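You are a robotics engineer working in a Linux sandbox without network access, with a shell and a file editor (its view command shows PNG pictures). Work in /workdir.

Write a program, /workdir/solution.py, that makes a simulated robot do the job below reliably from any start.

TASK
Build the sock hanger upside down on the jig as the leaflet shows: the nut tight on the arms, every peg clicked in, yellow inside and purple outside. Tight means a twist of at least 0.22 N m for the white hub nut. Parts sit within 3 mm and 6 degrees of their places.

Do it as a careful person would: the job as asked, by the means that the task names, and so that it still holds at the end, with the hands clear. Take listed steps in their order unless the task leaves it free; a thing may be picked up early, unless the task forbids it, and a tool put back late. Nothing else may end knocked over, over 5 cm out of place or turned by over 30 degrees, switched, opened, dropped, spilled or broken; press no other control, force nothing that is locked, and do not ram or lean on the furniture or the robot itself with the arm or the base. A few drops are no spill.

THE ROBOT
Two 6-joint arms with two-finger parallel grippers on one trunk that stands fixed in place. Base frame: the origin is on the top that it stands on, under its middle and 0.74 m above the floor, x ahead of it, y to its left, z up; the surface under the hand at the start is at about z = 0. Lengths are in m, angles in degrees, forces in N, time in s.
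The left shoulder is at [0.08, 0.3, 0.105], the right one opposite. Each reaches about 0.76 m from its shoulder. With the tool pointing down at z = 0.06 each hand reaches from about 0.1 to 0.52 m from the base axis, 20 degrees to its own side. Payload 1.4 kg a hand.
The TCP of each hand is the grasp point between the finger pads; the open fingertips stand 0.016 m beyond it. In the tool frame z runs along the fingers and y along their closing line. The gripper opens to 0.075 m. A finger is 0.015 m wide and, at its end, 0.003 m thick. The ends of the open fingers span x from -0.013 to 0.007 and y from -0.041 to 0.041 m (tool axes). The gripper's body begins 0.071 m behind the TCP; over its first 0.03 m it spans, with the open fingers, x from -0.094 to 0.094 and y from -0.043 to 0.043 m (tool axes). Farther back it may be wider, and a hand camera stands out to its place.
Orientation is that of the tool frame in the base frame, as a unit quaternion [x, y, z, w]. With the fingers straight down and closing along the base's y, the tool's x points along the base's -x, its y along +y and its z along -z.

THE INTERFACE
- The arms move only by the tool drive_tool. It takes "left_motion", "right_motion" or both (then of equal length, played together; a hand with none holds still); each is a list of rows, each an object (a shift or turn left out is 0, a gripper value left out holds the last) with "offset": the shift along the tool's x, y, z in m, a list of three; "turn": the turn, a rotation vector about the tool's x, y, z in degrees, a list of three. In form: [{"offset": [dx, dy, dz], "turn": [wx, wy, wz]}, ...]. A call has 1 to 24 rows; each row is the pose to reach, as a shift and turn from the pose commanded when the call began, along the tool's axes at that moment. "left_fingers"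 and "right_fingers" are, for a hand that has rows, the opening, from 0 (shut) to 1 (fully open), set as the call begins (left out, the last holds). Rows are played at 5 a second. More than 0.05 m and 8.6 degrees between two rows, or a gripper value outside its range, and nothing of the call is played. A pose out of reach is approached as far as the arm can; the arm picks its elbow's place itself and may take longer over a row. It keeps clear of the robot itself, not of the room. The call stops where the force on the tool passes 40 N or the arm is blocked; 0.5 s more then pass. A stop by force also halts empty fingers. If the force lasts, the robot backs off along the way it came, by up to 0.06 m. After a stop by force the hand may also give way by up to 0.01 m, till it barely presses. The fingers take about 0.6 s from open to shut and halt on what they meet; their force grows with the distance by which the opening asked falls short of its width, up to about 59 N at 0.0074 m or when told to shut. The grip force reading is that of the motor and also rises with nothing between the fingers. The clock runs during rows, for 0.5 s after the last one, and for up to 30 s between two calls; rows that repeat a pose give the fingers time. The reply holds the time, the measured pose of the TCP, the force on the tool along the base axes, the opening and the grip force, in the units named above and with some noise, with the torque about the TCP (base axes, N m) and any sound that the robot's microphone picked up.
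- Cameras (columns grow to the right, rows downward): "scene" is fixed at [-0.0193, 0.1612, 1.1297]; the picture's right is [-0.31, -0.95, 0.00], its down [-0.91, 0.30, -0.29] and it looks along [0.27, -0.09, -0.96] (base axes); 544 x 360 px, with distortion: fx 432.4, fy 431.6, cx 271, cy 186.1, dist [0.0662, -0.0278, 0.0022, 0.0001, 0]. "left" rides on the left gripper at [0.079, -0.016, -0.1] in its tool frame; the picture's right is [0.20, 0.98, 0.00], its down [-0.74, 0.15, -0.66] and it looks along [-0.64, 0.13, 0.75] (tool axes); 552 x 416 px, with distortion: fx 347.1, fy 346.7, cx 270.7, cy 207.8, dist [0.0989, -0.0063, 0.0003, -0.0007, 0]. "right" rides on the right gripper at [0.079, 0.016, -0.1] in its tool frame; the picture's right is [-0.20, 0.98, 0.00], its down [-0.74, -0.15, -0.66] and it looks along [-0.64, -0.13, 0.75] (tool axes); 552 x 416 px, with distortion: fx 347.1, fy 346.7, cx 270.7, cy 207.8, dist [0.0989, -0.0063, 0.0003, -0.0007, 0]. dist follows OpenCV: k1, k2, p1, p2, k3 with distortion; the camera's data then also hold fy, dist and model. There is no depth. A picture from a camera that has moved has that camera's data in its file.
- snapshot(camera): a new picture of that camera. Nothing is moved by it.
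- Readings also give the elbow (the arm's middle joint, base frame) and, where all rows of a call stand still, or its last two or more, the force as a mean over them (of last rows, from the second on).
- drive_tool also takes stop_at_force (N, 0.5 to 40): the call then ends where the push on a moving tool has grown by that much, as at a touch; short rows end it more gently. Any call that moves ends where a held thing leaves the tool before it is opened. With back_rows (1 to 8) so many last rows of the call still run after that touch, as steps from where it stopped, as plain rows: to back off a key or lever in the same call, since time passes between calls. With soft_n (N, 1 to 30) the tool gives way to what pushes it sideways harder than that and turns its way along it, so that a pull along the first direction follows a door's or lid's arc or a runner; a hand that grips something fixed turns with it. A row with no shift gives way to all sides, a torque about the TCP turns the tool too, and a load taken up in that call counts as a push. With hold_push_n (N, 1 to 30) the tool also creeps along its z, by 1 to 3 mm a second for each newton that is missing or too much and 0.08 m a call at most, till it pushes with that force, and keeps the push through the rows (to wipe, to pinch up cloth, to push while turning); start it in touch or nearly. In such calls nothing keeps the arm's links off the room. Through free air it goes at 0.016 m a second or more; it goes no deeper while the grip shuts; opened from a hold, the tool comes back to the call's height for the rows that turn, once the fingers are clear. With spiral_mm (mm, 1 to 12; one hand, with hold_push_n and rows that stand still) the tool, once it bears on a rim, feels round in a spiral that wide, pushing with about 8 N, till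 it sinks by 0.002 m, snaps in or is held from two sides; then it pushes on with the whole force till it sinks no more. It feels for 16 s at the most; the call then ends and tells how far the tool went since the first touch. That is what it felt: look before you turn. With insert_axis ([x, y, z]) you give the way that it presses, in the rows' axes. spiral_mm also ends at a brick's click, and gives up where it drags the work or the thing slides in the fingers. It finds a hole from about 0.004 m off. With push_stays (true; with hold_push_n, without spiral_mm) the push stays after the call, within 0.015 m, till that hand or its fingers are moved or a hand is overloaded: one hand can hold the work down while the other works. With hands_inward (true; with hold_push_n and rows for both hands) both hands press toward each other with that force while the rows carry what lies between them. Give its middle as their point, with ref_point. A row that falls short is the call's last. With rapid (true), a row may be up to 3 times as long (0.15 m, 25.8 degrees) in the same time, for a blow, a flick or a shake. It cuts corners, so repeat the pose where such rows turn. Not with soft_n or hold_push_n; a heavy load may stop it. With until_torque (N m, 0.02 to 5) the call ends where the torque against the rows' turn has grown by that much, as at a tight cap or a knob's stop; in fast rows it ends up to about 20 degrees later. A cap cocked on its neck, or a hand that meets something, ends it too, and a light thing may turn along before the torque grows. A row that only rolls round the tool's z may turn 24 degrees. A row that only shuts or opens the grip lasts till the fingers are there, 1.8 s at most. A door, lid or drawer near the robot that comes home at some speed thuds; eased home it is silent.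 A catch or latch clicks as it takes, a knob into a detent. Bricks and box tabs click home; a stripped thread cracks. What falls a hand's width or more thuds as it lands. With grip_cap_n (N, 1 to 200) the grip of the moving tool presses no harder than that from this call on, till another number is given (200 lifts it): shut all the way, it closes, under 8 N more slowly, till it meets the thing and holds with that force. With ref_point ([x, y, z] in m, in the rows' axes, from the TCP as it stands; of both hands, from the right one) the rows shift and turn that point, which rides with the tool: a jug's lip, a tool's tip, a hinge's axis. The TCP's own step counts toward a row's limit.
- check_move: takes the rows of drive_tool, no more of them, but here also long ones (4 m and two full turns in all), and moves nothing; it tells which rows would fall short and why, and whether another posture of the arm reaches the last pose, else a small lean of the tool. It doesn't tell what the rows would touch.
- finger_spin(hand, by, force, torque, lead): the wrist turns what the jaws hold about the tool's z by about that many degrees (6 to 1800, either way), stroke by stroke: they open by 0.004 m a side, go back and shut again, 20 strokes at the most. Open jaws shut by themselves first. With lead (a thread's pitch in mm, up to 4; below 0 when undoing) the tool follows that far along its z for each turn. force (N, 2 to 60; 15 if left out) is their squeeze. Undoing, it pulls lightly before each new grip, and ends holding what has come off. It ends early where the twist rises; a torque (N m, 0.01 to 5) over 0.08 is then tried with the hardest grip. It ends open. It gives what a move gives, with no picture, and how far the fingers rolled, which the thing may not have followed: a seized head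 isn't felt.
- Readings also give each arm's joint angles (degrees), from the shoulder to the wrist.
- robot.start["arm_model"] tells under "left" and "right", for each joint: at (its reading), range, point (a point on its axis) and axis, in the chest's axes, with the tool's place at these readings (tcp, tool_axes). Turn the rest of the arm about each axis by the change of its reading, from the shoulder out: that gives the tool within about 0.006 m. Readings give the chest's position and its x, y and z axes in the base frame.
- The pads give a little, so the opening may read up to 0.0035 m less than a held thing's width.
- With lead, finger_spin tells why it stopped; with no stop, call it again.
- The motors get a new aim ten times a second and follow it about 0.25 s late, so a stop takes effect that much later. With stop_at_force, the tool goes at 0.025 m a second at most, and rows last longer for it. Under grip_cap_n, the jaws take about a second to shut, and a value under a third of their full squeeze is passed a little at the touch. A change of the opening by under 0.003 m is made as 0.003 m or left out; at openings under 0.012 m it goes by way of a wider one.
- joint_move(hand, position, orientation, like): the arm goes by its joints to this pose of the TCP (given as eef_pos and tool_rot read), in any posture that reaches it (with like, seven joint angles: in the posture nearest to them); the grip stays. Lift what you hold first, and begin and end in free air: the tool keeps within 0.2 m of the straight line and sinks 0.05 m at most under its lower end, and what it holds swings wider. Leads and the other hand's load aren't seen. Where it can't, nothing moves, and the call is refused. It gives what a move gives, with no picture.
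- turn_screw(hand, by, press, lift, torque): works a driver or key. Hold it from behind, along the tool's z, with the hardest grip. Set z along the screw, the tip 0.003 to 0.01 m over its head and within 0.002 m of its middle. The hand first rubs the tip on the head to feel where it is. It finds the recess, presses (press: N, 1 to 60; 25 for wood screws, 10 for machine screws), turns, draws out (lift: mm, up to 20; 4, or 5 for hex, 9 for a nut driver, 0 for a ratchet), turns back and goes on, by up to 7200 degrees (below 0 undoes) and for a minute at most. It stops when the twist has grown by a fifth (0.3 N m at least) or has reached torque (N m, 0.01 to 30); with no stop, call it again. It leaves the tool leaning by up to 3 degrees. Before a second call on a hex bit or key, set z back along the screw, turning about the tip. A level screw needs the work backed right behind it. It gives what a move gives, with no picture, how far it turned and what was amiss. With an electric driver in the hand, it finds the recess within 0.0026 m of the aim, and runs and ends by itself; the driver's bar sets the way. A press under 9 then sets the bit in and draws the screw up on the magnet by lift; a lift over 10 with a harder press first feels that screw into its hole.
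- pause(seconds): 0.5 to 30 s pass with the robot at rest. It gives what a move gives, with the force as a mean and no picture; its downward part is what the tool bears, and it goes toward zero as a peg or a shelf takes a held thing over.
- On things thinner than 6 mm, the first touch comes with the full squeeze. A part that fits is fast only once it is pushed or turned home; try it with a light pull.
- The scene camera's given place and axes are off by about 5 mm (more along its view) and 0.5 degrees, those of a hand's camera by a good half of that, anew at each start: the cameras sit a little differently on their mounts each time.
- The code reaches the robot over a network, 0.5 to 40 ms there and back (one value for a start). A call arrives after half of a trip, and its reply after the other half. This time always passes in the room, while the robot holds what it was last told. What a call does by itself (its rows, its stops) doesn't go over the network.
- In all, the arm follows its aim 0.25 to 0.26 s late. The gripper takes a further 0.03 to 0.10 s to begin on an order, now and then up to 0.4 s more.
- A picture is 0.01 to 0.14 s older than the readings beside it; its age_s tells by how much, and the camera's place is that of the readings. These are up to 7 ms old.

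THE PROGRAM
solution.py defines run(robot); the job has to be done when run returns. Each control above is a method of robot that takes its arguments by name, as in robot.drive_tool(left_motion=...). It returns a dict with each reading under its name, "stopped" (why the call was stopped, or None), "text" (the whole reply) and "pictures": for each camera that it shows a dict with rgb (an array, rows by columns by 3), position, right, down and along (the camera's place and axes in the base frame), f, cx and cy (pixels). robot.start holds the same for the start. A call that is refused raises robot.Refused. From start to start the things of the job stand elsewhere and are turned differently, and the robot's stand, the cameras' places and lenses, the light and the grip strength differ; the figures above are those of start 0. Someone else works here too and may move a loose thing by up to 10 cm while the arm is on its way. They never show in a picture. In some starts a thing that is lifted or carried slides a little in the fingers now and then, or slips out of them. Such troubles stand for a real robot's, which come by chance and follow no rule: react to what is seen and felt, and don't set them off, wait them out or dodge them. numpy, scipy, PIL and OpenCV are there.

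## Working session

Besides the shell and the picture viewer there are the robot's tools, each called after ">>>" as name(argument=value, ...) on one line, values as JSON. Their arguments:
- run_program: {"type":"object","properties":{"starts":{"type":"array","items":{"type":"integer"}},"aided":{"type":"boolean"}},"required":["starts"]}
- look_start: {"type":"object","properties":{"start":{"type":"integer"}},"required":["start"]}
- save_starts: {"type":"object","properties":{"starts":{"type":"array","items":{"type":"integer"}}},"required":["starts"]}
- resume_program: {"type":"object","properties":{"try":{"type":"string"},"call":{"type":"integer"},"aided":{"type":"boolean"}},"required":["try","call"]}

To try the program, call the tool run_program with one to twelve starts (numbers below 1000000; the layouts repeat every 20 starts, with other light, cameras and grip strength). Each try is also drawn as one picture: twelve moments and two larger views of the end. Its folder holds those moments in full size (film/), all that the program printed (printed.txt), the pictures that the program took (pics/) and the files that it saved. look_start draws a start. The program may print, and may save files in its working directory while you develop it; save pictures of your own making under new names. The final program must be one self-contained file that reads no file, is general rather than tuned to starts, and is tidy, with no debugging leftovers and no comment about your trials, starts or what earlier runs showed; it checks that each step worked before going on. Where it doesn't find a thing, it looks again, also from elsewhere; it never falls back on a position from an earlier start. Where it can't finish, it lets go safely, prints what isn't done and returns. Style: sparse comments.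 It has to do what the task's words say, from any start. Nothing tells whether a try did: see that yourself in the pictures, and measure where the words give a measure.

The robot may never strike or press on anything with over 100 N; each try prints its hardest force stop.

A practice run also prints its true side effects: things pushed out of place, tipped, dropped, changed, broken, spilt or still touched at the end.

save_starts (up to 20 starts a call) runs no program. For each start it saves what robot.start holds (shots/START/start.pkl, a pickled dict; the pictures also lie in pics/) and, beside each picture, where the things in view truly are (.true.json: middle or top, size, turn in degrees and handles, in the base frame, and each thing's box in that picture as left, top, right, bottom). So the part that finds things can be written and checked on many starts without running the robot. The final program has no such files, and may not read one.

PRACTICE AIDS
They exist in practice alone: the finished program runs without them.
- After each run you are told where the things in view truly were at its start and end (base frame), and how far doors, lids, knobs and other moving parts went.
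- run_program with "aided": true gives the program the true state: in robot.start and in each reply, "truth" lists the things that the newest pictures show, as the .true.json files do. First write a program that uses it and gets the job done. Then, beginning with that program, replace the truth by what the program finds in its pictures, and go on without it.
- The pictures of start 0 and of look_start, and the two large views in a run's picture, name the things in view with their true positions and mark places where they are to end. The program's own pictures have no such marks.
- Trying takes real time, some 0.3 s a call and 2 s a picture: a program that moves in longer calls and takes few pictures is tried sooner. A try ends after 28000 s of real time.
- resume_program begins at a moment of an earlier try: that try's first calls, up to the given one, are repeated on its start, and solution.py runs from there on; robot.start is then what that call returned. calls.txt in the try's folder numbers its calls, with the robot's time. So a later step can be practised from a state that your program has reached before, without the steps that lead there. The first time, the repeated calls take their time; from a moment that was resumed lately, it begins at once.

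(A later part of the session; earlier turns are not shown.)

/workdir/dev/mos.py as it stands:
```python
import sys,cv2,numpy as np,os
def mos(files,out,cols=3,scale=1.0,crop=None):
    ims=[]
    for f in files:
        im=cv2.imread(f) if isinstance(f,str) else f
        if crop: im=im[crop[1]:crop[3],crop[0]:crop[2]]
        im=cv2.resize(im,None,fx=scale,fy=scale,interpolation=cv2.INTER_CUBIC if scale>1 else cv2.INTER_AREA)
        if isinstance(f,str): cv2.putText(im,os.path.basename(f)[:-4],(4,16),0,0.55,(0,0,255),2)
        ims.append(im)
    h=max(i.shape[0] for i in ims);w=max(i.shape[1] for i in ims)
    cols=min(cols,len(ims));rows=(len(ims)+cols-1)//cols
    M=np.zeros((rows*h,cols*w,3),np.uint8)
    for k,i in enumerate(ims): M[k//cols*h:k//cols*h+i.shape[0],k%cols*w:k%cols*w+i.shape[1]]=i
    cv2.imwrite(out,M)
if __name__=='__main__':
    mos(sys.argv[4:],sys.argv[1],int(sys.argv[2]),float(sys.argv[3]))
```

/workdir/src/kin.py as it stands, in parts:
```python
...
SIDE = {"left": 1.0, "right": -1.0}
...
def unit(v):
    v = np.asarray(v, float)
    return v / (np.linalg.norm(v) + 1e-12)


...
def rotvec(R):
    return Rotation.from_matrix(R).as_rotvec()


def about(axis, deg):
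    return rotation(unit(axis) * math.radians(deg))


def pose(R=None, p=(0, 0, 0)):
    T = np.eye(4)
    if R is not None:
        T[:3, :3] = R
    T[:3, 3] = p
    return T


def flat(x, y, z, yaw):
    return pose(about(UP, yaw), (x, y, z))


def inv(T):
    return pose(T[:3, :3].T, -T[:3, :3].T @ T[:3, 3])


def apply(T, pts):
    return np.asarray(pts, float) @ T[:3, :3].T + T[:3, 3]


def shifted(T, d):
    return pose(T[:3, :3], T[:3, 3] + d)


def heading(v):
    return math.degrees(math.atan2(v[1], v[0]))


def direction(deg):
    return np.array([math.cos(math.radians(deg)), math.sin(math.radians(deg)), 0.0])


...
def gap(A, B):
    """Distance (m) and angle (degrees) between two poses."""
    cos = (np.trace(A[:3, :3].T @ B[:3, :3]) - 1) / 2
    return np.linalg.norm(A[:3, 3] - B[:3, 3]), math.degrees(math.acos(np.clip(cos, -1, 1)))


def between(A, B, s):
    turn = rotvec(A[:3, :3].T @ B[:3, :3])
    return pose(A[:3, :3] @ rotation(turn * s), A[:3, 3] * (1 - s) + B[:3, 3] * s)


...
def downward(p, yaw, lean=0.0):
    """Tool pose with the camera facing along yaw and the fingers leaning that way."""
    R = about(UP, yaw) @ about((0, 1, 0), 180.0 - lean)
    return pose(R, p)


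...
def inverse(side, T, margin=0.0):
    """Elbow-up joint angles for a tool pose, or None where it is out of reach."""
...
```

View /workdir/v/a.png

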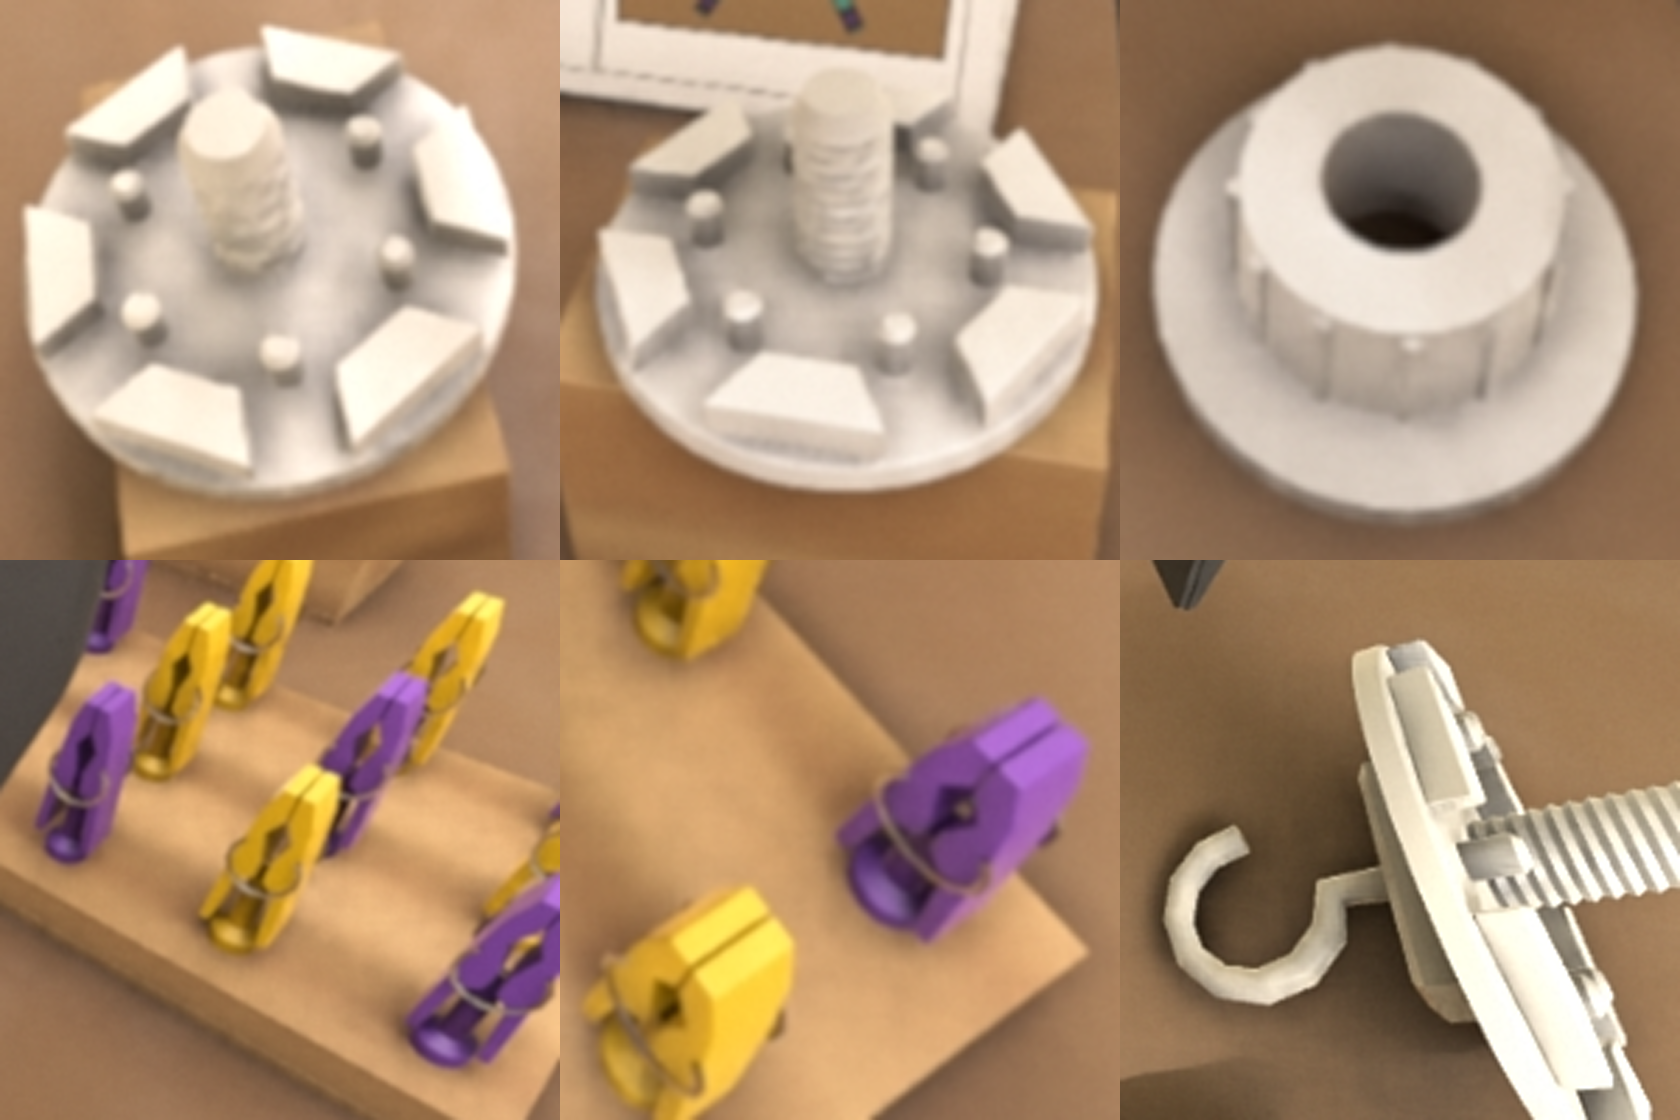

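View /workdir/v/b.png

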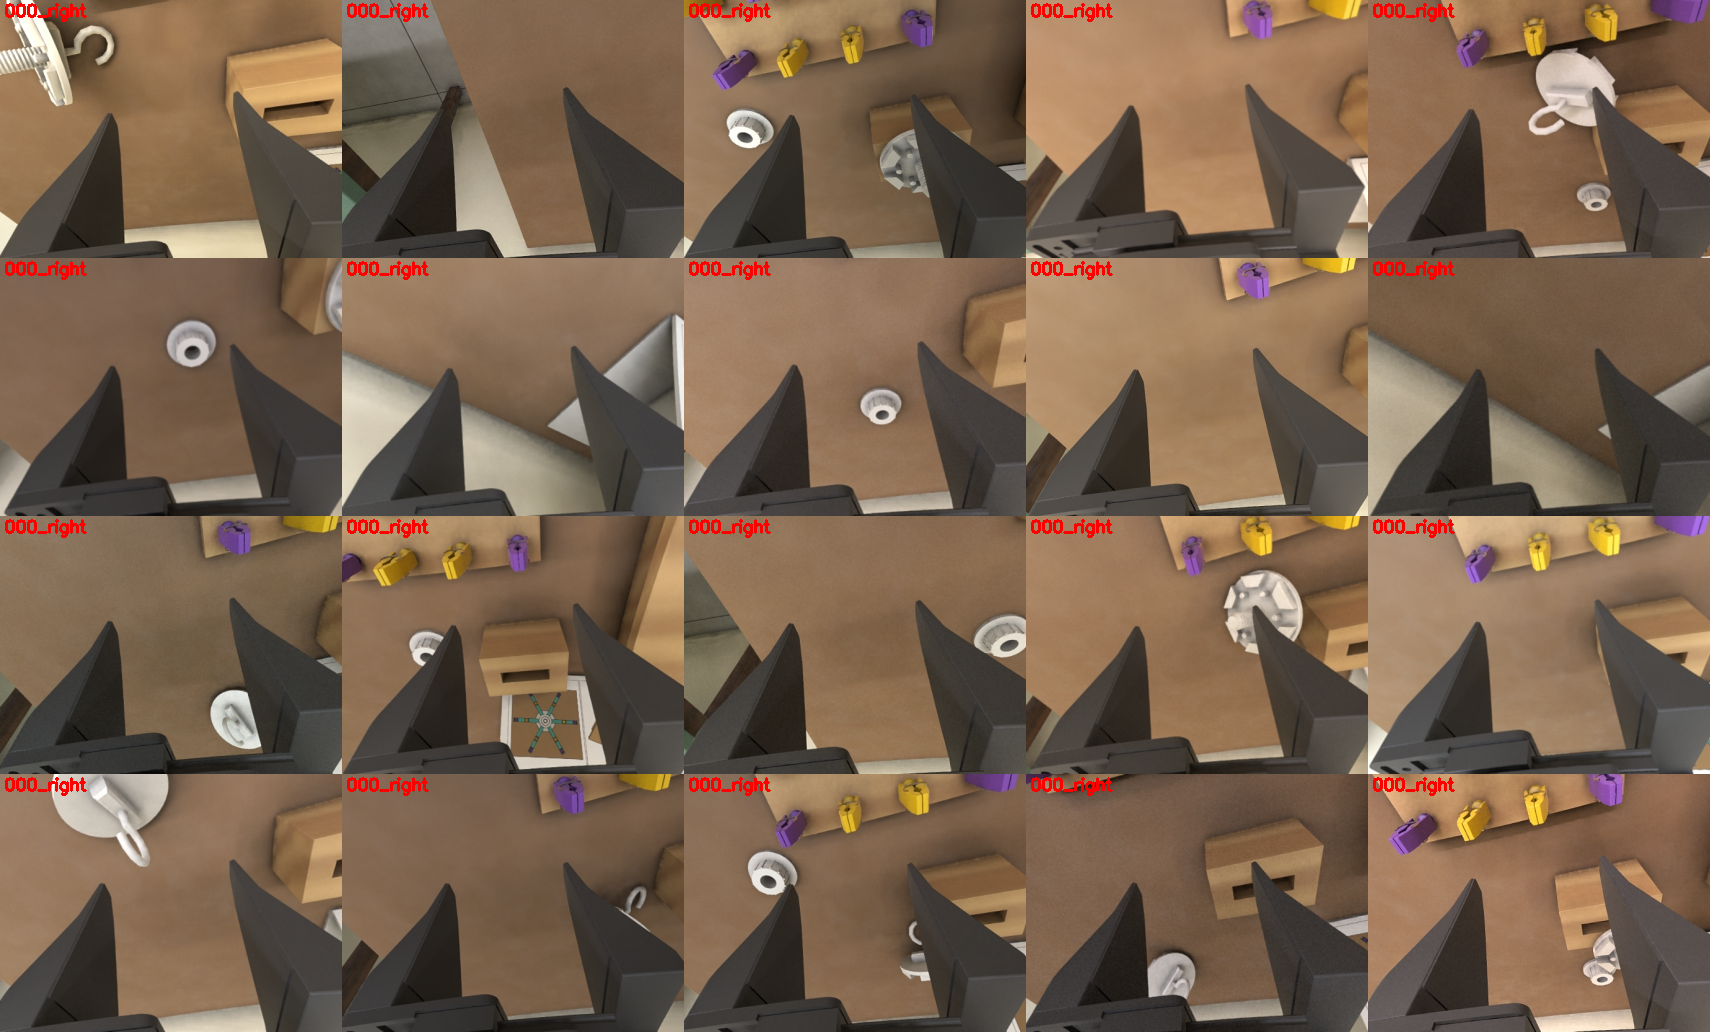

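```bash
cd /workdir; cat > dev/xlib.py <<'E'

import pickle, time, os, sys, traceback
np.set_printoptions(precision=2,suppress=True,linewidth=200)
LOG=[]
class X:
    def __init__(s,robot):
        s.robot=robot; s.cmd={h:downward((0.4,0.3*SIDE[h],0.12),0) for h in SIDE}; s.r=robot.start; s.tag=''
        LOG.append(dict(kind='start',r=robot.start))
    def q(s,h): return np.delete(s.r[h+'_joint angles'],2)
    def play(s,h,Ts,f=None,**kw):
        if f is not None: kw[h+'_fingers']=f
        while Ts:
            part,Ts=Ts[:24],Ts[24:]
            rows=[]
            for T in part:
                D=inv(s.cmd[h])@T
                rows.append({'offset':D[:3,3].tolist(),'turn':np.degrees(rotvec(D[:3,:3])).tolist()})
            s.r=s.robot.drive_tool(**{h+'_motion':rows},**kw); s.cmd[h]=part[-1]
            LOG.append(dict(kind='move',h=h,r=s.r,cmd=s.cmd[h],tag=s.tag))
            if s.r['stopped']: print('STOPPED',s.r['stopped']); break
        return s.r
    def go(s,h,T,f=None,hold=1,step=0.03,**kw):
        assert inverse(h,T) is not None,(h,T)
        d,a=gap(s.cmd[h],T); n=max(1,int(np.ceil(max(d/step,a/8))))
        return s.play(h,[between(s.cmd[h],T,u) for u in list(np.linspace(0,1,n+1)[1:])+[1]*hold],f,**kw)
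    def jm(s,h,T):
        s.r=s.robot.joint_move(hand=h,position=T[:3,3].tolist(),orientation=Rotation.from_matrix(T[:3,:3]).as_quat().tolist()); s.cmd[h]=T
        LOG.append(dict(kind='move',h=h,r=s.r,cmd=s.cmd[h],tag=s.tag))
    def show(s,h,t=''):
        r=s.r;T=s.cmd[h]
        print(t,h,r['clock'],(np.array(r[h+'_eef_pos'])-T[:3,3])*1e3,s.q(h)-inverse(h,T),r[h+'_ft_force'],r[h+'_gripper_width'],r[h+'_grip_force'])
    def snap(s,h):
        r=s.robot.snapshot(camera=h); LOG.append(dict(kind='snap',h=h,r=s.r,pic=r['pictures'][h],truth=r.get('truth'),tag=s.tag)); return r
    def aim(s,h,target,dist,yaw,lean0=0,sway=0,zmin=0.11):
        for lean in range(lean0,60,3):
            base=heading(np.array(target)-(0.06,0.3*SIDE[h],0))
            R=about(direction(base+90),-lean)@about(direction(base),sway)@downward((0,0,0),base+yaw)[:3,:3]
            cam=np.array([0.079,-0.016*SIDE[h],-0.1]); al=unit([-0.45,0.1*SIDE[h],0.89])
            T=pose(R,np.array(target)-R@(cam+al*dist))
            T[2,3]=max(T[2,3],zmin)
            if inverse(h,T,4) is not None: return T
def run(robot):
    try: main(X(robot))
    except Exception: traceback.print_exc(file=sys.stdout)
    pickle.dump(LOG,open('log.pkl','wb'))
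E
cat > dev/x2.py <<'E'
def main(x):
    rng=np.random.default_rng(1)
    tr=x.r['truth']; p0=[t for t in tr if 'yellow' in t['name']][0]; J=flat(*p0['centre'][:2],0,p0['yaw']+90)@flat(0.093,0.19,0,0)
    print(J)
    for h in SIDE:
        x.show(h,'start'); x.jm(h,downward((0.35,0.3*SIDE[h],0.17),0,15)); x.show(h,'jm'); x.go(h,x.cmd[h]); x.show(h,'stay')
    print(x.robot.check_move(left_motion=[{'offset':[0,0,-0.3]}]))
    for h,targets in (('left',[(0,0,0.056),(-0.08,0.1,0.056)]),('right',[(-0.045,-0.265,0.04),(0,-0.08,0.056)])):
        x.tag='cal'
        for t in targets:
            t=apply(J,t)
            for yaw in (0,35,70,100,50,15,-15,-50,-100,-70,-35,0):
                T=x.aim(h,t,rng.uniform(0.2,0.27),yaw,int(rng.uniform(-10,20)),rng.uniform(-15,15),0.125)
                if T is None: continue
                x.go(h,T,hold=2); x.snap(h)
        x.tag='step'
        T0=x.aim(h,apply(J,targets[h=='left']),0.2,0,5,0,0.125); x.go(h,T0); x.snap(h)
        for ax in range(3):
            for d in (1,2,3,4,6,8,7,6,5,4,2,0):
                x.go(h,shifted(T0,np.eye(3)[ax]*d*1e-3)); x.snap(h)
        x.tag='wait'
        x.r=x.robot.pause(seconds=3); x.snap(h)
        x.tag='fingers'
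        x.go(h,downward((0.3,0.35*SIDE[h],0.15),0,5))
        for f in (0.75,0.5,0.25,0.0,1):
            x.go(h,x.cmd[h],f=f,hold=3); x.snap(h)
    x.snap('scene')
E
cat src/kin.py dev/xlib.py dev/x2.py > solution.py
```

```text
(no output)
```

>>> run_program(starts=[7,15,10], aided=true)

```text
start 7: the program ran to its end; ended at 196 s after 276 calls; force stops 0; side effects: none; picture: runs/005_start7/film.png
truly, at the start (base frame, m): hanger hub middle [0.524, -0.078, 0.041], turned -130.0 degrees; hanger arm middle [0.191, 0.523, 0.008], turned 95.0 degrees; hanger arm middle [0.319, 0.293, 0.008], turned 23.0 degrees; hanger arm middle [0.156, 0.066, 0.008], turned 64.0 degrees; hanger arm middle [0.242, 0.44, 0.008], turned -75.0 degrees; hanger arm middle [0.389, 0.437, 0.008], turned -82.0 degrees; hanger arm middle [0.482, 0.346, 0.008], turned 0.0 degrees; white hub nut middle [0.528, -0.29, 0.011], turned -3.0 degrees; yellow hanger peg middle [0.227, -0.14, 0.037], turned -90.0 degrees; yellow hanger peg middle [0.275, -0.19, 0.037], turned -90.0 degrees; yellow hanger peg middle [0.227, -0.24, 0.037], turned -90.0 degrees; yellow hanger peg middle [0.275, -0.29, 0.037], turned -90.0 degrees; yellow hanger peg middle [0.323, -0.19, 0.037], turned -90.0 degrees; yellow hanger peg middle [0.323, -0.24, 0.037], turned -90.0 degrees; purple hanger peg middle [0.227, -0.19, 0.037], turned -90.0 degrees; purple hanger peg middle [0.227, -0.29, 0.037], turned -90.0 degrees
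truly, at the end (base frame, m): hanger hub middle [0.524, -0.078, 0.041], turned -130.0 degrees; hanger arm middle [0.191, 0.523, 0.008], turned 95.0 degrees; hanger arm middle [0.319, 0.293, 0.008], turned 23.0 degrees; hanger arm middle [0.156, 0.066, 0.008], turned 64.0 degrees; hanger arm middle [0.389, 0.437, 0.008], turned -82.0 degrees; hanger arm middle [0.482, 0.346, 0.008], turned 0.0 degrees; white hub nut middle [0.528, -0.29, 0.011], turned -3.0 degrees; yellow hanger peg middle [0.227, -0.14, 0.037], turned -90.0 degrees; yellow hanger peg middle [0.275, -0.19, 0.037], turned -90.0 degrees; yellow hanger peg middle [0.227, -0.24, 0.037], turned -90.0 degrees; yellow hanger peg middle [0.275, -0.29, 0.037], turned -90.0 degrees; yellow hanger peg middle [0.323, -0.19, 0.037], turned -90.0 degrees; yellow hanger peg middle [0.323, -0.24, 0.037], turned -90.0 degrees; purple hanger peg middle [0.227, -0.19, 0.037], turned -90.0 degrees; purple hanger peg middle [0.227, -0.29, 0.037], turned -90.0 degrees; purple hanger peg middle [0.275, -0.14, 0.037], turned -90.0 degrees
row 1 (row 1: joint 4 at its end (1 is at the shoulder); short by 0.23 m and 0.0 degrees; no clear posture reaches the last pose from here)', 'truth': [{'name': 'hanger hub', 'centre': [0.524, -0.078, 0.041], 'size': [0.084, 0.084, 0.099], 'yaw': -130.0, 'tilt': 139, 'foot_top_z': [-0.034, 0.116]}, {'name': 'hanger arm', 'centre': [0.191, 0.523, 0.008], 'size': [0.123, 0.014, 0.015], 'yaw': 95.0, 'tilt': 0, 'foot_top_z': [0.0, 0.015]}, {'name': 'hanger arm', 'centre': [0.319, 0.293, 0.008], 'size': [0.123, 0.014, 0.015], 'yaw': 23.0, 'tilt': 0, 'foot_top_z': [0.0, 0.015]}, {'name': 'hanger arm', 'centre': [0.156, 0.066, 0.008], 'size': [0.123, 0.014, 0.015], 'yaw': 64.0, 'tilt': 0, 'foot_top_z':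 [0.0, 0.015]}, {'name': 'hanger arm', 'centre': [0.242, 0.44, 0.008], 'size': [0.123, 0.014, 0.015], 'yaw': -75.0, 'tilt': 0, 'foot_top_z': [0.0, 0.015]}, {'name': 'hanger arm', 'centre': [0.389, 0.437, 0.008], 'size': [0.123, 0.014, 0.015], 'yaw': -82.0, 'tilt': 0, 'foot_top_z': [0.0, 0.015]}, {'name': 'hanger arm', 'centre': [0.482, 0.346, 0.008], 'size': [0.123, 0.014, 0.015], 'yaw': 0.0, 'tilt': 0, 'foot_top_z': [0.0, 0.015]}, {'name': 'white hub nut', 'centre': [0.528, -0.29, 0.011], 'size': [0.054, 0.054, 0.022], 'yaw': -3.0, 'tilt': 0, 'foot_top_z': [0.0, 0.022]}, {'name': 'yellow hanger peg', 'centre': [0.227, -0.14, 0.037], 'size': [0.017, 0.013, 0.062], 'yaw': -90.0, 'tilt': 0, 'foot_top_z': [0.007, 0.068]}, {'name': 'yellow hanger peg', 'centre': [0.275, -0.19, 0.037], 'size': [0.017, 0.013, 0.062], 'yaw': -90.0, 'tilt': 0, 'foot_top_z': [0.007, 0.068]}, {'name': 'yellow hanger peg', 'centre': [0.227, -0.24, 0.037], 'size': [0.017, 0.013, 0.062], 'yaw': -90.0, 'tilt': 0, 'foot_top_z': [0.007, 0.068]}, {'name': 'yellow hanger peg', 'centre': [0.275, -0.29, 0.037], 'size': [0.017, 0.013, 0.062], 'yaw': -90.0, 'tilt': 0, 'foot_top_z': [0.007, 0.068]}, {'name': 'yellow hanger peg', 'centre': [0.323, -0.19, 0.037], 'size': [0.017, 0.013, 0.062], 'yaw': -90.0, 'tilt': 0, 'foot_top_z': [0.007, 0.068]}, {'name': 'yellow hanger peg', 'centre': [0.323, -0.24, 0.037], 'size': [0.017, 0.013, 0.062], 'yaw': -90.0, 'tilt': 0, 'foot_top_z': [0.007, 0.068]}, {'name': 'purple hanger peg', 'centre': [0.227, -0.19, 0.037], 'size': [0.017, 0.013, 0.062], 'yaw': -90.0, 'tilt': 0, 'foot_top_z': [0.007, 0.068]}, {'name': 'purple hanger peg', 'centre': [0.227, -0.29, 0.037], 'size': [0.017, 0.013, 0.062], 'yaw': -90.0, 'tilt': 0, 'foot_top_z': [0.007, 0.068]}], 'pictures': {}}

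start 15: the program ran to its end; ended at 205 s after 276 calls; force stops 0; side effects: none; picture: runs/005_start15/film.png
truly, at the start (base frame, m): hanger hub middle [0.366, -0.322, 0.041], turned 18.0 degrees; hanger arm middle [0.278, 0.354, 0.008], turned 49.0 degrees; hanger arm middle [0.437, 0.354, 0.008], turned -75.0 degrees; hanger arm middle [0.133, 0.337, 0.008], turned -87.0 degrees; hanger arm middle [0.16, 0.188, 0.008], turned 54.0 degrees; hanger arm middle [0.535, 0.464, 0.008], turned 177.0 degrees; hanger arm middle [0.26, 0.518, 0.008], turned 158.0 degrees; white hub nut middle [0.233, -0.385, 0.011], turned 143.0 degrees; yellow hanger peg middle [0.227, -0.14, 0.037], turned -90.0 degrees; yellow hanger peg middle [0.275, -0.19, 0.037], turned -90.0 degrees; yellow hanger peg middle [0.227, -0.24, 0.037], turned -90.0 degrees; yellow hanger peg middle [0.275, -0.29, 0.037], turned -90.0 degrees; yellow hanger peg middle [0.323, -0.19, 0.037], turned -90.0 degrees; yellow hanger peg middle [0.323, -0.24, 0.037], turned -90.0 degrees; purple hanger peg middle [0.227, -0.19, 0.037], turned -90.0 degrees; purple hanger peg middle [0.227, -0.29, 0.037], turned -90.0 degrees
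truly, at the end (base frame, m): hanger hub middle [0.366, -0.322, 0.041], turned 18.0 degrees; hanger arm middle [0.278, 0.354, 0.008], turned 49.0 degrees; hanger arm middle [0.437, 0.354, 0.008], turned -75.0 degrees; hanger arm middle [0.133, 0.337, 0.008], turned -87.0 degrees; hanger arm middle [0.16, 0.188, 0.008], turned 54.0 degrees; hanger arm middle [0.535, 0.464, 0.008], turned 177.0 degrees; hanger arm middle [0.26, 0.518, 0.008], turned 158.0 degrees; white hub nut middle [0.233, -0.385, 0.011], turned 143.0 degrees; yellow hanger peg middle [0.227, -0.14, 0.037], turned -90.0 degrees; yellow hanger peg middle [0.275, -0.19, 0.037], turned -90.0 degrees; yellow hanger peg middle [0.227, -0.24, 0.037], turned -90.0 degrees; yellow hanger peg middle [0.275, -0.29, 0.037], turned -90.0 degrees; yellow hanger peg middle [0.323, -0.19, 0.037], turned -90.0 degrees; yellow hanger peg middle [0.323, -0.24, 0.037], turned -90.0 degrees; purple hanger peg middle [0.227, -0.19, 0.037], turned -90.0 degrees; purple hanger peg middle [0.227, -0.29, 0.037], turned -90.0 degrees
 1 (row 1: joint 4 at its end (1 is at the shoulder); short by 0.229 m and 0.0 degrees; no clear posture reaches the last pose from here)', 'truth': [{'name': 'hanger hub', 'centre': [0.366, -0.322, 0.041], 'size': [0.084, 0.084, 0.099], 'yaw': 18.0, 'tilt': 139, 'foot_top_z': [-0.023, 0.106]}, {'name': 'hanger arm', 'centre': [0.278, 0.354, 0.008], 'size': [0.123, 0.014, 0.015], 'yaw': 49.0, 'tilt': 0, 'foot_top_z': [0.0, 0.015]}, {'name': 'hanger arm', 'centre': [0.437, 0.354, 0.008], 'size': [0.123, 0.014, 0.015], 'yaw': -75.0, 'tilt': 0, 'foot_top_z': [0.0, 0.015]}, {'name': 'hanger arm', 'centre': [0.133, 0.337, 0.008], 'size': [0.123, 0.014, 0.015], 'yaw': -87.0, 'tilt': 0, 'foot_top_z':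 [0.0, 0.015]}, {'name': 'hanger arm', 'centre': [0.16, 0.188, 0.008], 'size': [0.123, 0.014, 0.015], 'yaw': 54.0, 'tilt': 0, 'foot_top_z': [0.0, 0.015]}, {'name': 'hanger arm', 'centre': [0.535, 0.464, 0.008], 'size': [0.123, 0.014, 0.015], 'yaw': 177.0, 'tilt': 0, 'foot_top_z': [0.0, 0.015]}, {'name': 'hanger arm', 'centre': [0.26, 0.518, 0.008], 'size': [0.123, 0.014, 0.015], 'yaw': 158.0, 'tilt': 0, 'foot_top_z': [0.0, 0.015]}, {'name': 'white hub nut', 'centre': [0.233, -0.385, 0.011], 'size': [0.054, 0.054, 0.022], 'yaw': 143.0, 'tilt': 0, 'foot_top_z': [0.0, 0.022]}, {'name': 'yellow hanger peg', 'centre': [0.227, -0.14, 0.037], 'size': [0.017, 0.013, 0.062], 'yaw': -90.0, 'tilt': 0, 'foot_top_z': [0.007, 0.068]}, {'name': 'yellow hanger peg', 'centre': [0.275, -0.19, 0.037], 'size': [0.017, 0.013, 0.062], 'yaw': -90.0, 'tilt': 0, 'foot_top_z': [0.007, 0.068]}, {'name': 'yellow hanger peg', 'centre': [0.227, -0.24, 0.037], 'size': [0.017, 0.013, 0.062], 'yaw': -90.0, 'tilt': 0, 'foot_top_z': [0.007, 0.068]}, {'name': 'yellow hanger peg', 'centre': [0.275, -0.29, 0.037], 'size': [0.017, 0.013, 0.062], 'yaw': -90.0, 'tilt': 0, 'foot_top_z': [0.007, 0.068]}, {'name': 'yellow hanger peg', 'centre': [0.323, -0.19, 0.037], 'size': [0.017, 0.013, 0.062], 'yaw': -90.0, 'tilt': 0, 'foot_top_z': [0.007, 0.068]}, {'name': 'yellow hanger peg', 'centre': [0.323, -0.24, 0.037], 'size': [0.017, 0.013, 0.062], 'yaw': -90.0, 'tilt': 0, 'foot_top_z': [0.007, 0.068]}, {'name': 'purple hanger peg', 'centre': [0.227, -0.19, 0.037], 'size': [0.017, 0.013, 0.062], 'yaw': -90.0, 'tilt': 0, 'foot_top_z': [0.007, 0.068]}, {'name': 'purple hanger peg', 'centre': [0.227, -0.29, 0.037], 'size': [0.017, 0.013, 0.062], 'yaw': -90.0, 'tilt': 0, 'foot_top_z': [0.007, 0.068]}], 'pictures': {}}

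start 10: the program ran to its end; ended at 199 s after 276 calls; force stops 0; side effects: none; picture: runs/005_start10/film.png
truly, at the start (base frame, m): hanger hub middle [0.615, -0.246, 0.041], turned -144.0 degrees; hanger arm middle [0.437, 0.386, 0.008], turned 135.0 degrees; hanger arm middle [0.213, 0.179, 0.008], turned -14.0 degrees; hanger arm middle [0.551, 0.343, 0.008], turned -121.0 degrees; hanger arm middle [0.292, 0.331, 0.008], turned -163.0 degrees; hanger arm middle [0.352, 0.486, 0.008], turned 104.0 degrees; hanger arm middle [0.584, 0.536, 0.008], turned 52.0 degrees; white hub nut middle [0.155, -0.12, 0.011], turned -22.0 degrees; yellow hanger peg middle [0.277, -0.09, 0.037], turned -90.0 degrees; yellow hanger peg middle [0.325, -0.14, 0.037], turned -90.0 degrees; yellow hanger peg middle [0.277, -0.19, 0.037], turned -90.0 degrees; yellow hanger peg middle [0.325, -0.24, 0.037], turned -90.0 degrees; yellow hanger peg middle [0.373, -0.14, 0.037], turned -90.0 degrees; yellow hanger peg middle [0.373, -0.19, 0.037], turned -90.0 degrees; purple hanger peg middle [0.277, -0.14, 0.037], turned -90.0 degrees; purple hanger peg middle [0.277, -0.24, 0.037], turned -90.0 degrees
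truly, at the end (base frame, m): hanger hub middle [0.615, -0.246, 0.041], turned -144.0 degrees; hanger arm middle [0.437, 0.386, 0.008], turned 135.0 degrees; hanger arm middle [0.213, 0.179, 0.008], turned -14.0 degrees; hanger arm middle [0.551, 0.343, 0.008], turned -121.0 degrees; hanger arm middle [0.292, 0.331, 0.008], turned -163.0 degrees; hanger arm middle [0.352, 0.486, 0.008], turned 104.0 degrees; hanger arm middle [0.584, 0.536, 0.008], turned 52.0 degrees; white hub nut middle [0.155, -0.12, 0.011], turned -22.0 degrees; yellow hanger peg middle [0.277, -0.09, 0.037], turned -90.0 degrees; yellow hanger peg middle [0.325, -0.14, 0.037], turned -90.0 degrees; yellow hanger peg middle [0.277, -0.19, 0.037], turned -90.0 degrees; yellow hanger peg middle [0.325, -0.24, 0.037], turned -90.0 degrees; yellow hanger peg middle [0.373, -0.14, 0.037], turned -90.0 degrees; yellow hanger peg middle [0.373, -0.19, 0.037], turned -90.0 degrees; purple hanger peg middle [0.277, -0.14, 0.037], turned -90.0 degrees; purple hanger peg middle [0.277, -0.24, 0.037], turned -90.0 degrees
w 1: joint 4 at its end (1 is at the shoulder); short by 0.229 m and 0.0 degrees; no clear posture reaches the last pose from here)', 'truth': [{'name': 'hanger hub', 'centre': [0.615, -0.246, 0.041], 'size': [0.084, 0.084, 0.099], 'yaw': -144.0, 'tilt': 139, 'foot_top_z': [-0.023, 0.106]}, {'name': 'hanger arm', 'centre': [0.437, 0.386, 0.008], 'size': [0.123, 0.014, 0.015], 'yaw': 135.0, 'tilt': 0, 'foot_top_z': [0.0, 0.015]}, {'name': 'hanger arm', 'centre': [0.213, 0.179, 0.008], 'size': [0.123, 0.014, 0.015], 'yaw': -14.0, 'tilt': 0, 'foot_top_z': [0.0, 0.015]}, {'name': 'hanger arm', 'centre': [0.551, 0.343, 0.008], 'size': [0.123, 0.014, 0.015], 'yaw': -121.0, 'tilt': 0, 'foot_top_z':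 [0.0, 0.015]}, {'name': 'hanger arm', 'centre': [0.292, 0.331, 0.008], 'size': [0.123, 0.014, 0.015], 'yaw': -163.0, 'tilt': 0, 'foot_top_z': [0.0, 0.015]}, {'name': 'hanger arm', 'centre': [0.352, 0.486, 0.008], 'size': [0.123, 0.014, 0.015], 'yaw': 104.0, 'tilt': 0, 'foot_top_z': [0.0, 0.015]}, {'name': 'hanger arm', 'centre': [0.584, 0.536, 0.008], 'size': [0.123, 0.014, 0.015], 'yaw': 52.0, 'tilt': 0, 'foot_top_z': [0.0, 0.015]}, {'name': 'white hub nut', 'centre': [0.155, -0.12, 0.011], 'size': [0.054, 0.054, 0.022], 'yaw': -22.0, 'tilt': 0, 'foot_top_z': [0.0, 0.022]}, {'name': 'yellow hanger peg', 'centre': [0.277, -0.09, 0.037], 'size': [0.017, 0.013, 0.062], 'yaw': -90.0, 'tilt': 0, 'foot_top_z': [0.007, 0.068]}, {'name': 'yellow hanger peg', 'centre': [0.325, -0.14, 0.037], 'size': [0.017, 0.013, 0.062], 'yaw': -90.0, 'tilt': 0, 'foot_top_z': [0.007, 0.068]}, {'name': 'yellow hanger peg', 'centre': [0.277, -0.19, 0.037], 'size': [0.017, 0.013, 0.062], 'yaw': -90.0, 'tilt': 0, 'foot_top_z': [0.007, 0.068]}, {'name': 'yellow hanger peg', 'centre': [0.325, -0.24, 0.037], 'size': [0.017, 0.013, 0.062], 'yaw': -90.0, 'tilt': 0, 'foot_top_z': [0.007, 0.068]}, {'name': 'yellow hanger peg', 'centre': [0.373, -0.14, 0.037], 'size': [0.017, 0.013, 0.062], 'yaw': -90.0, 'tilt': 0, 'foot_top_z': [0.007, 0.068]}, {'name': 'yellow hanger peg', 'centre': [0.373, -0.19, 0.037], 'size': [0.017, 0.013, 0.062], 'yaw': -90.0, 'tilt': 0, 'foot_top_z': [0.007, 0.068]}, {'name': 'purple hanger peg', 'centre': [0.277, -0.14, 0.037], 'size': [0.017, 0.013, 0.062], 'yaw': -90.0, 'tilt': 0, 'foot_top_z': [0.007, 0.068]}, {'name': 'purple hanger peg', 'centre': [0.277, -0.24, 0.037], 'size': [0.017, 0.013, 0.062], 'yaw': -90.0, 'tilt': 0, 'foot_top_z': [0.007, 0.068]}], 'pictures': {}}
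```

```bash
cd /workdir; ls runs/005*
```

```text
runs/005_start10:
calls.txt
film
film.png
log.pkl
pics
printed.txt
solution.py

runs/005_start15:
calls.txt
film
film.png
log.pkl
pics
printed.txt
solution.py

runs/005_start7:
calls.txt
film
film.png
log.pkl
pics
printed.txt
solution.py
```

```bash
cd /workdir; sed -n 5,10p runs/005_start7/printed.txt | cut -c1-200; cat > dev/common.py <<'E'
import sys,pickle,glob,os,time
sys.path.insert(0,'/workdir/dev')
from mos import mos
import numpy as np
np.set_printoptions(precision=2,suppress=True,linewidth=200)
def load_src(names,g):
    for n in names: exec(compile(open(f'/workdir/src/{n}.py').read(),f'/workdir/src/{n}.py','exec'),g)
E
python3 - <<'E'
import sys; sys.path.insert(0,'dev')
from common import *
load_src(['kin'],globals())
L=pickle.load(open('runs/005_start7/log.pkl','rb'))
for h in ['left']:
    M=[e for e in L if e['kind']=='move' and e['h']==h and e['tag']=='step']
    q0=inverse(h,M[0]['cmd'])
    for e in M:
        print((e['cmd'][:3,3]-M[0]['cmd'][:3,3])*1e3,(np.array(e['r'][h+'_eef_pos'])-M[0]['r'][h+'_eef_pos'])*1e3,(inverse(h,e['cmd'])-q0)[:4],(np.delete(e['r'][h+'_joint angles'],2)-np.delete(M[0]['r'][h+'_joint angles'],2))[:4],e['r'][h+'_ft_force'])
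S=[e for e in L if e['kind']=='snap' and e['tag']=='cal']
mos([e['pic']['rgb'][...,::-1].copy() for e in S[::3]],'v/a.png',4,0.7)
E
```

```text
start left 0.0 [ -2.4  -3.3 -10.7] [ 0.3   0.53  1.93 -1.26 -0.3   0.4 ] [0.5, -0.2, 0.0] 0.0749 0.0
jm left 1.0 [ 0.  -0.7  3.2] [ 0.   -0.34 -0.36  0.2  -0.1   0.2 ] [-1.8, -0.4, -0.6] 0.0749 0.0
stay left 1.9 [ 0.  -0.7  3.2] [ 0.1  -0.34 -0.36  0.2  -0.1   0.2 ] [-1.2, 0.0, 1.5] 0.0749 0.1
start right 1.9 [-1.8  3.5 -2.6] [ 0.4   1.63 -1.27  1.74 -0.3   0.4 ] [0.3, 0.4, -0.3] 0.0749 0.1
jm right 3.0 [-0.2  0.8  1.9] [ 0.2   0.06 -0.46  0.5   0.    0.2 ] [2.0, 0.0, 2.1] 0.0749 0.0
stay right 3.9 [-0.4  0.6  0.8] [ 0.1   0.06 -0.26  0.3   0.    0.1 ] [0.7, 0.1, 0.7] 0.0749 0.1
[0. 0. 0.] [0. 0. 0.] [0. 0. 0. 0.] [0. 0. 0. 0.] [-0.1, 0.2, 0.2]
[1. 0. 0.] [ 0.5  0.4 -0.6] [-0.15  0.17 -0.14 -0.02] [-0.1  0.2  0.   0. ] [0.0, -0.3, -0.4]
[2. 0. 0.] [ 0.9  0.1 -0.9] [-0.3   0.33 -0.29 -0.04] [-0.1  0.4 -0.1  0. ] [-1.2, 0.3, 0.1]
[3. 0. 0.] [ 1.   0.1 -1.1] [-0.45  0.5  -0.43 -0.06] [-0.1  0.4 -0.1  0. ] [-1.0, 0.2, -0.9]
[4. 0. 0.] [ 1.8  0.6 -1.7] [-0.6   0.66 -0.58 -0.08] [-0.3  0.6 -0.1 -0.1] [-1.6, 0.1, 0.4]
[6. 0. 0.] [ 4.5  0.2 -1.3] [-0.89  1.   -0.88 -0.12] [-0.6  1.  -0.6 -0.1] [-1.0, -1.0, -0.2]
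[8. 0. 0.] [ 5.4  1.  -1.8] [-1.19  1.33 -1.18 -0.16] [-0.9  1.2 -0.6 -0.1] [-1.2, 0.4, -0.5]
[7. 0. 0.] [ 5.2  0.5 -1.5] [-1.04  1.16 -1.03 -0.14] [-0.8  1.2 -0.7 -0.1] [-2.0, 0.2, -0.7]
[6. 0. 0.] [ 4.8  0.2 -1.5] [-0.89  1.   -0.88 -0.12] [-0.7  1.2 -0.7 -0.1] [-0.3, 0.0, -0.7]
[5. 0. 0.] [ 4.8  0.2 -1.5] [-0.75  0.83 -0.73 -0.1 ] [-0.7  1.2 -0.7 -0.1] [-0.3, 0.5, -0.1]
[4. 0. 0.] [ 4.2 -0.4 -1. ] [-0.6   0.66 -0.58 -0.08] [-0.5  1.  -0.7 -0.1] [2.4, -1.9, 2.2]
[2. 0. 0.] [ 2.5 -0.5 -0.5] [-0.3   0.33 -0.29 -0.04] [-0.2  0.6 -0.4 -0.1] [-0.1, -0.3, 0.3]
[0. 0. 0.] [ 0.2 -1.2 -1.4] [0. 0. 0. 0.] [ 0.2  0.5 -0.1 -0.1] [0.9, -0.6, 0.8]
[0. 1. 0.] [ 0.3 -0.9 -1.5] [-0.18 -0.14  0.12  0.02] [ 0.1  0.4  0.  -0.2] [-0.1, -1.0, 0.4]
[0. 2. 0.] [ 0.   0.2 -1.3] [-0.35 -0.28  0.25  0.04] [ 0.   0.1  0.2 -0.1] [-0.1, -0.4, 1.4]
[0. 3. 0.] [-0.3  0.7 -1. ] [-0.53 -0.42  0.37  0.06] [ 0.  -0.1  0.2 -0.1] [0.3, -0.7, 0.9]
[0. 4. 0.] [ 0.6  1.9 -0.6] [-0.71 -0.56  0.49  0.07] [-0.3 -0.1  0.2 -0.1] [0.4, -1.1, 0.0]
[0. 6. 0.] [ 0.6  3.4 -0.8] [-1.08 -0.84  0.73  0.11] [-0.6 -0.4  0.4 -0.1] [0.4, -1.1, 0.4]
[0. 8. 0.] [ 0.4  5.4 -0.8] [-1.44 -1.12  0.97  0.15] [-1.  -0.7  0.8 -0.1] [-0.1, -0.3, -0.2]
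[0. 7. 0.] [ 0.3  5.3 -0.8] [-1.26 -0.98  0.85  0.13] [-0.9 -0.7  0.8 -0.1] [0.1, -1.0, 0.3]
[0. 6. 0.] [ 0.2  5.1 -0.8] [-1.08 -0.84  0.73  0.11] [-0.9 -0.7  0.8 -0.1] [-0.8, -0.7, -0.4]
[0. 5. 0.] [ 0.   4.8 -0.9] [-0.89 -0.7   0.61  0.09] [-0.7 -0.7  0.7 -0.1] [0.4, 0.4, -0.6]
[0. 4. 0.] [-0.3  4.1 -1.4] [-0.71 -0.56  0.49  0.07] [-0.6 -0.5  0.7 -0.1] [-1.3, 0.5, -0.7]
[0. 2. 0.] [-0.7  3.1 -1.9] [-0.35 -0.28  0.25  0.04] [-0.3 -0.3  0.7 -0.1] [0.5, 1.4, -0.4]
[0. 0. 0.] [-0.6  0.5 -1.5] [0. 0. 0. 0.] [ 0.1  0.   0.3 -0.1] [-0.8, 0.4, -0.4]
[0. 0. 1.] [-0.6  0.4 -1.3] [ 0.    0.01 -0.23  0.23] [ 0.1  0.   0.3 -0.1] [0.1, 0.5, -0.2]
[0. 0. 2.] [-0.1  0.   0.5] [ 0.    0.02 -0.47  0.45] [ 0.1  0.  -0.1  0.1] [-0.6, 1.1, -0.6]
[0. 0. 3.] [-0.2  0.3  0.7] [ 0.    0.03 -0.7   0.68] [ 0.1  0.  -0.1  0.2] [-0.9, 1.4, -1.0]
[0. 0. 4.] [-0.3  0.   2.1] [ 0.    0.04 -0.94  0.9 ] [ 0.1  0.1 -0.6  0.6] [-0.2, 0.9, -0.3]
[0. 0. 6.] [-0.4  0.4  2.9] [ 0.    0.06 -1.42  1.36] [ 0.   0.1 -0.8  0.8] [-1.6, 0.2, -1.6]
[0. 0. 8.] [-0.7  0.   5.1] [ 0.    0.09 -1.9   1.81] [ 0.2  0.1 -1.3  1.3] [0.2, 0.7, -0.5]
[0. 0. 7.] [-0.7 -0.3  5. ] [ 0.    0.07 -1.66  1.58] [ 0.2  0.1 -1.3  1.2] [-1.2, -0.5, -0.3]
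[0. 0. 6.] [-0.5 -0.7  4.6] [ 0.    0.06 -1.42  1.36] [ 0.3  0.2 -1.2  1.2] [2.1, -0.7, 1.0]
[0. 0. 5.] [-0.1 -0.8  4.4] [ 0.    0.05 -1.18  1.13] [ 0.2  0.2 -1.2  1.1] [0.1, -0.1, -0.1]
[0. 0. 4.] [-0.2 -0.9  3.3] [ 0.    0.04 -0.94  0.9 ] [ 0.2  0.2 -1.   0.8] [0.3, 0.3, 0.2]
[0. 0. 2.] [-0.4 -0.7  1.8] [ 0.    0.02 -0.47  0.45] [ 0.2  0.2 -0.6  0.5] [0.5, -0.9, 1.0]
[0. 0. 0.] [-0.6 -0.6 -0.4] [0. 0. 0. 0.] [ 0.2  0.2 -0.1  0.1] [0.0, -0.4, 0.5]
```

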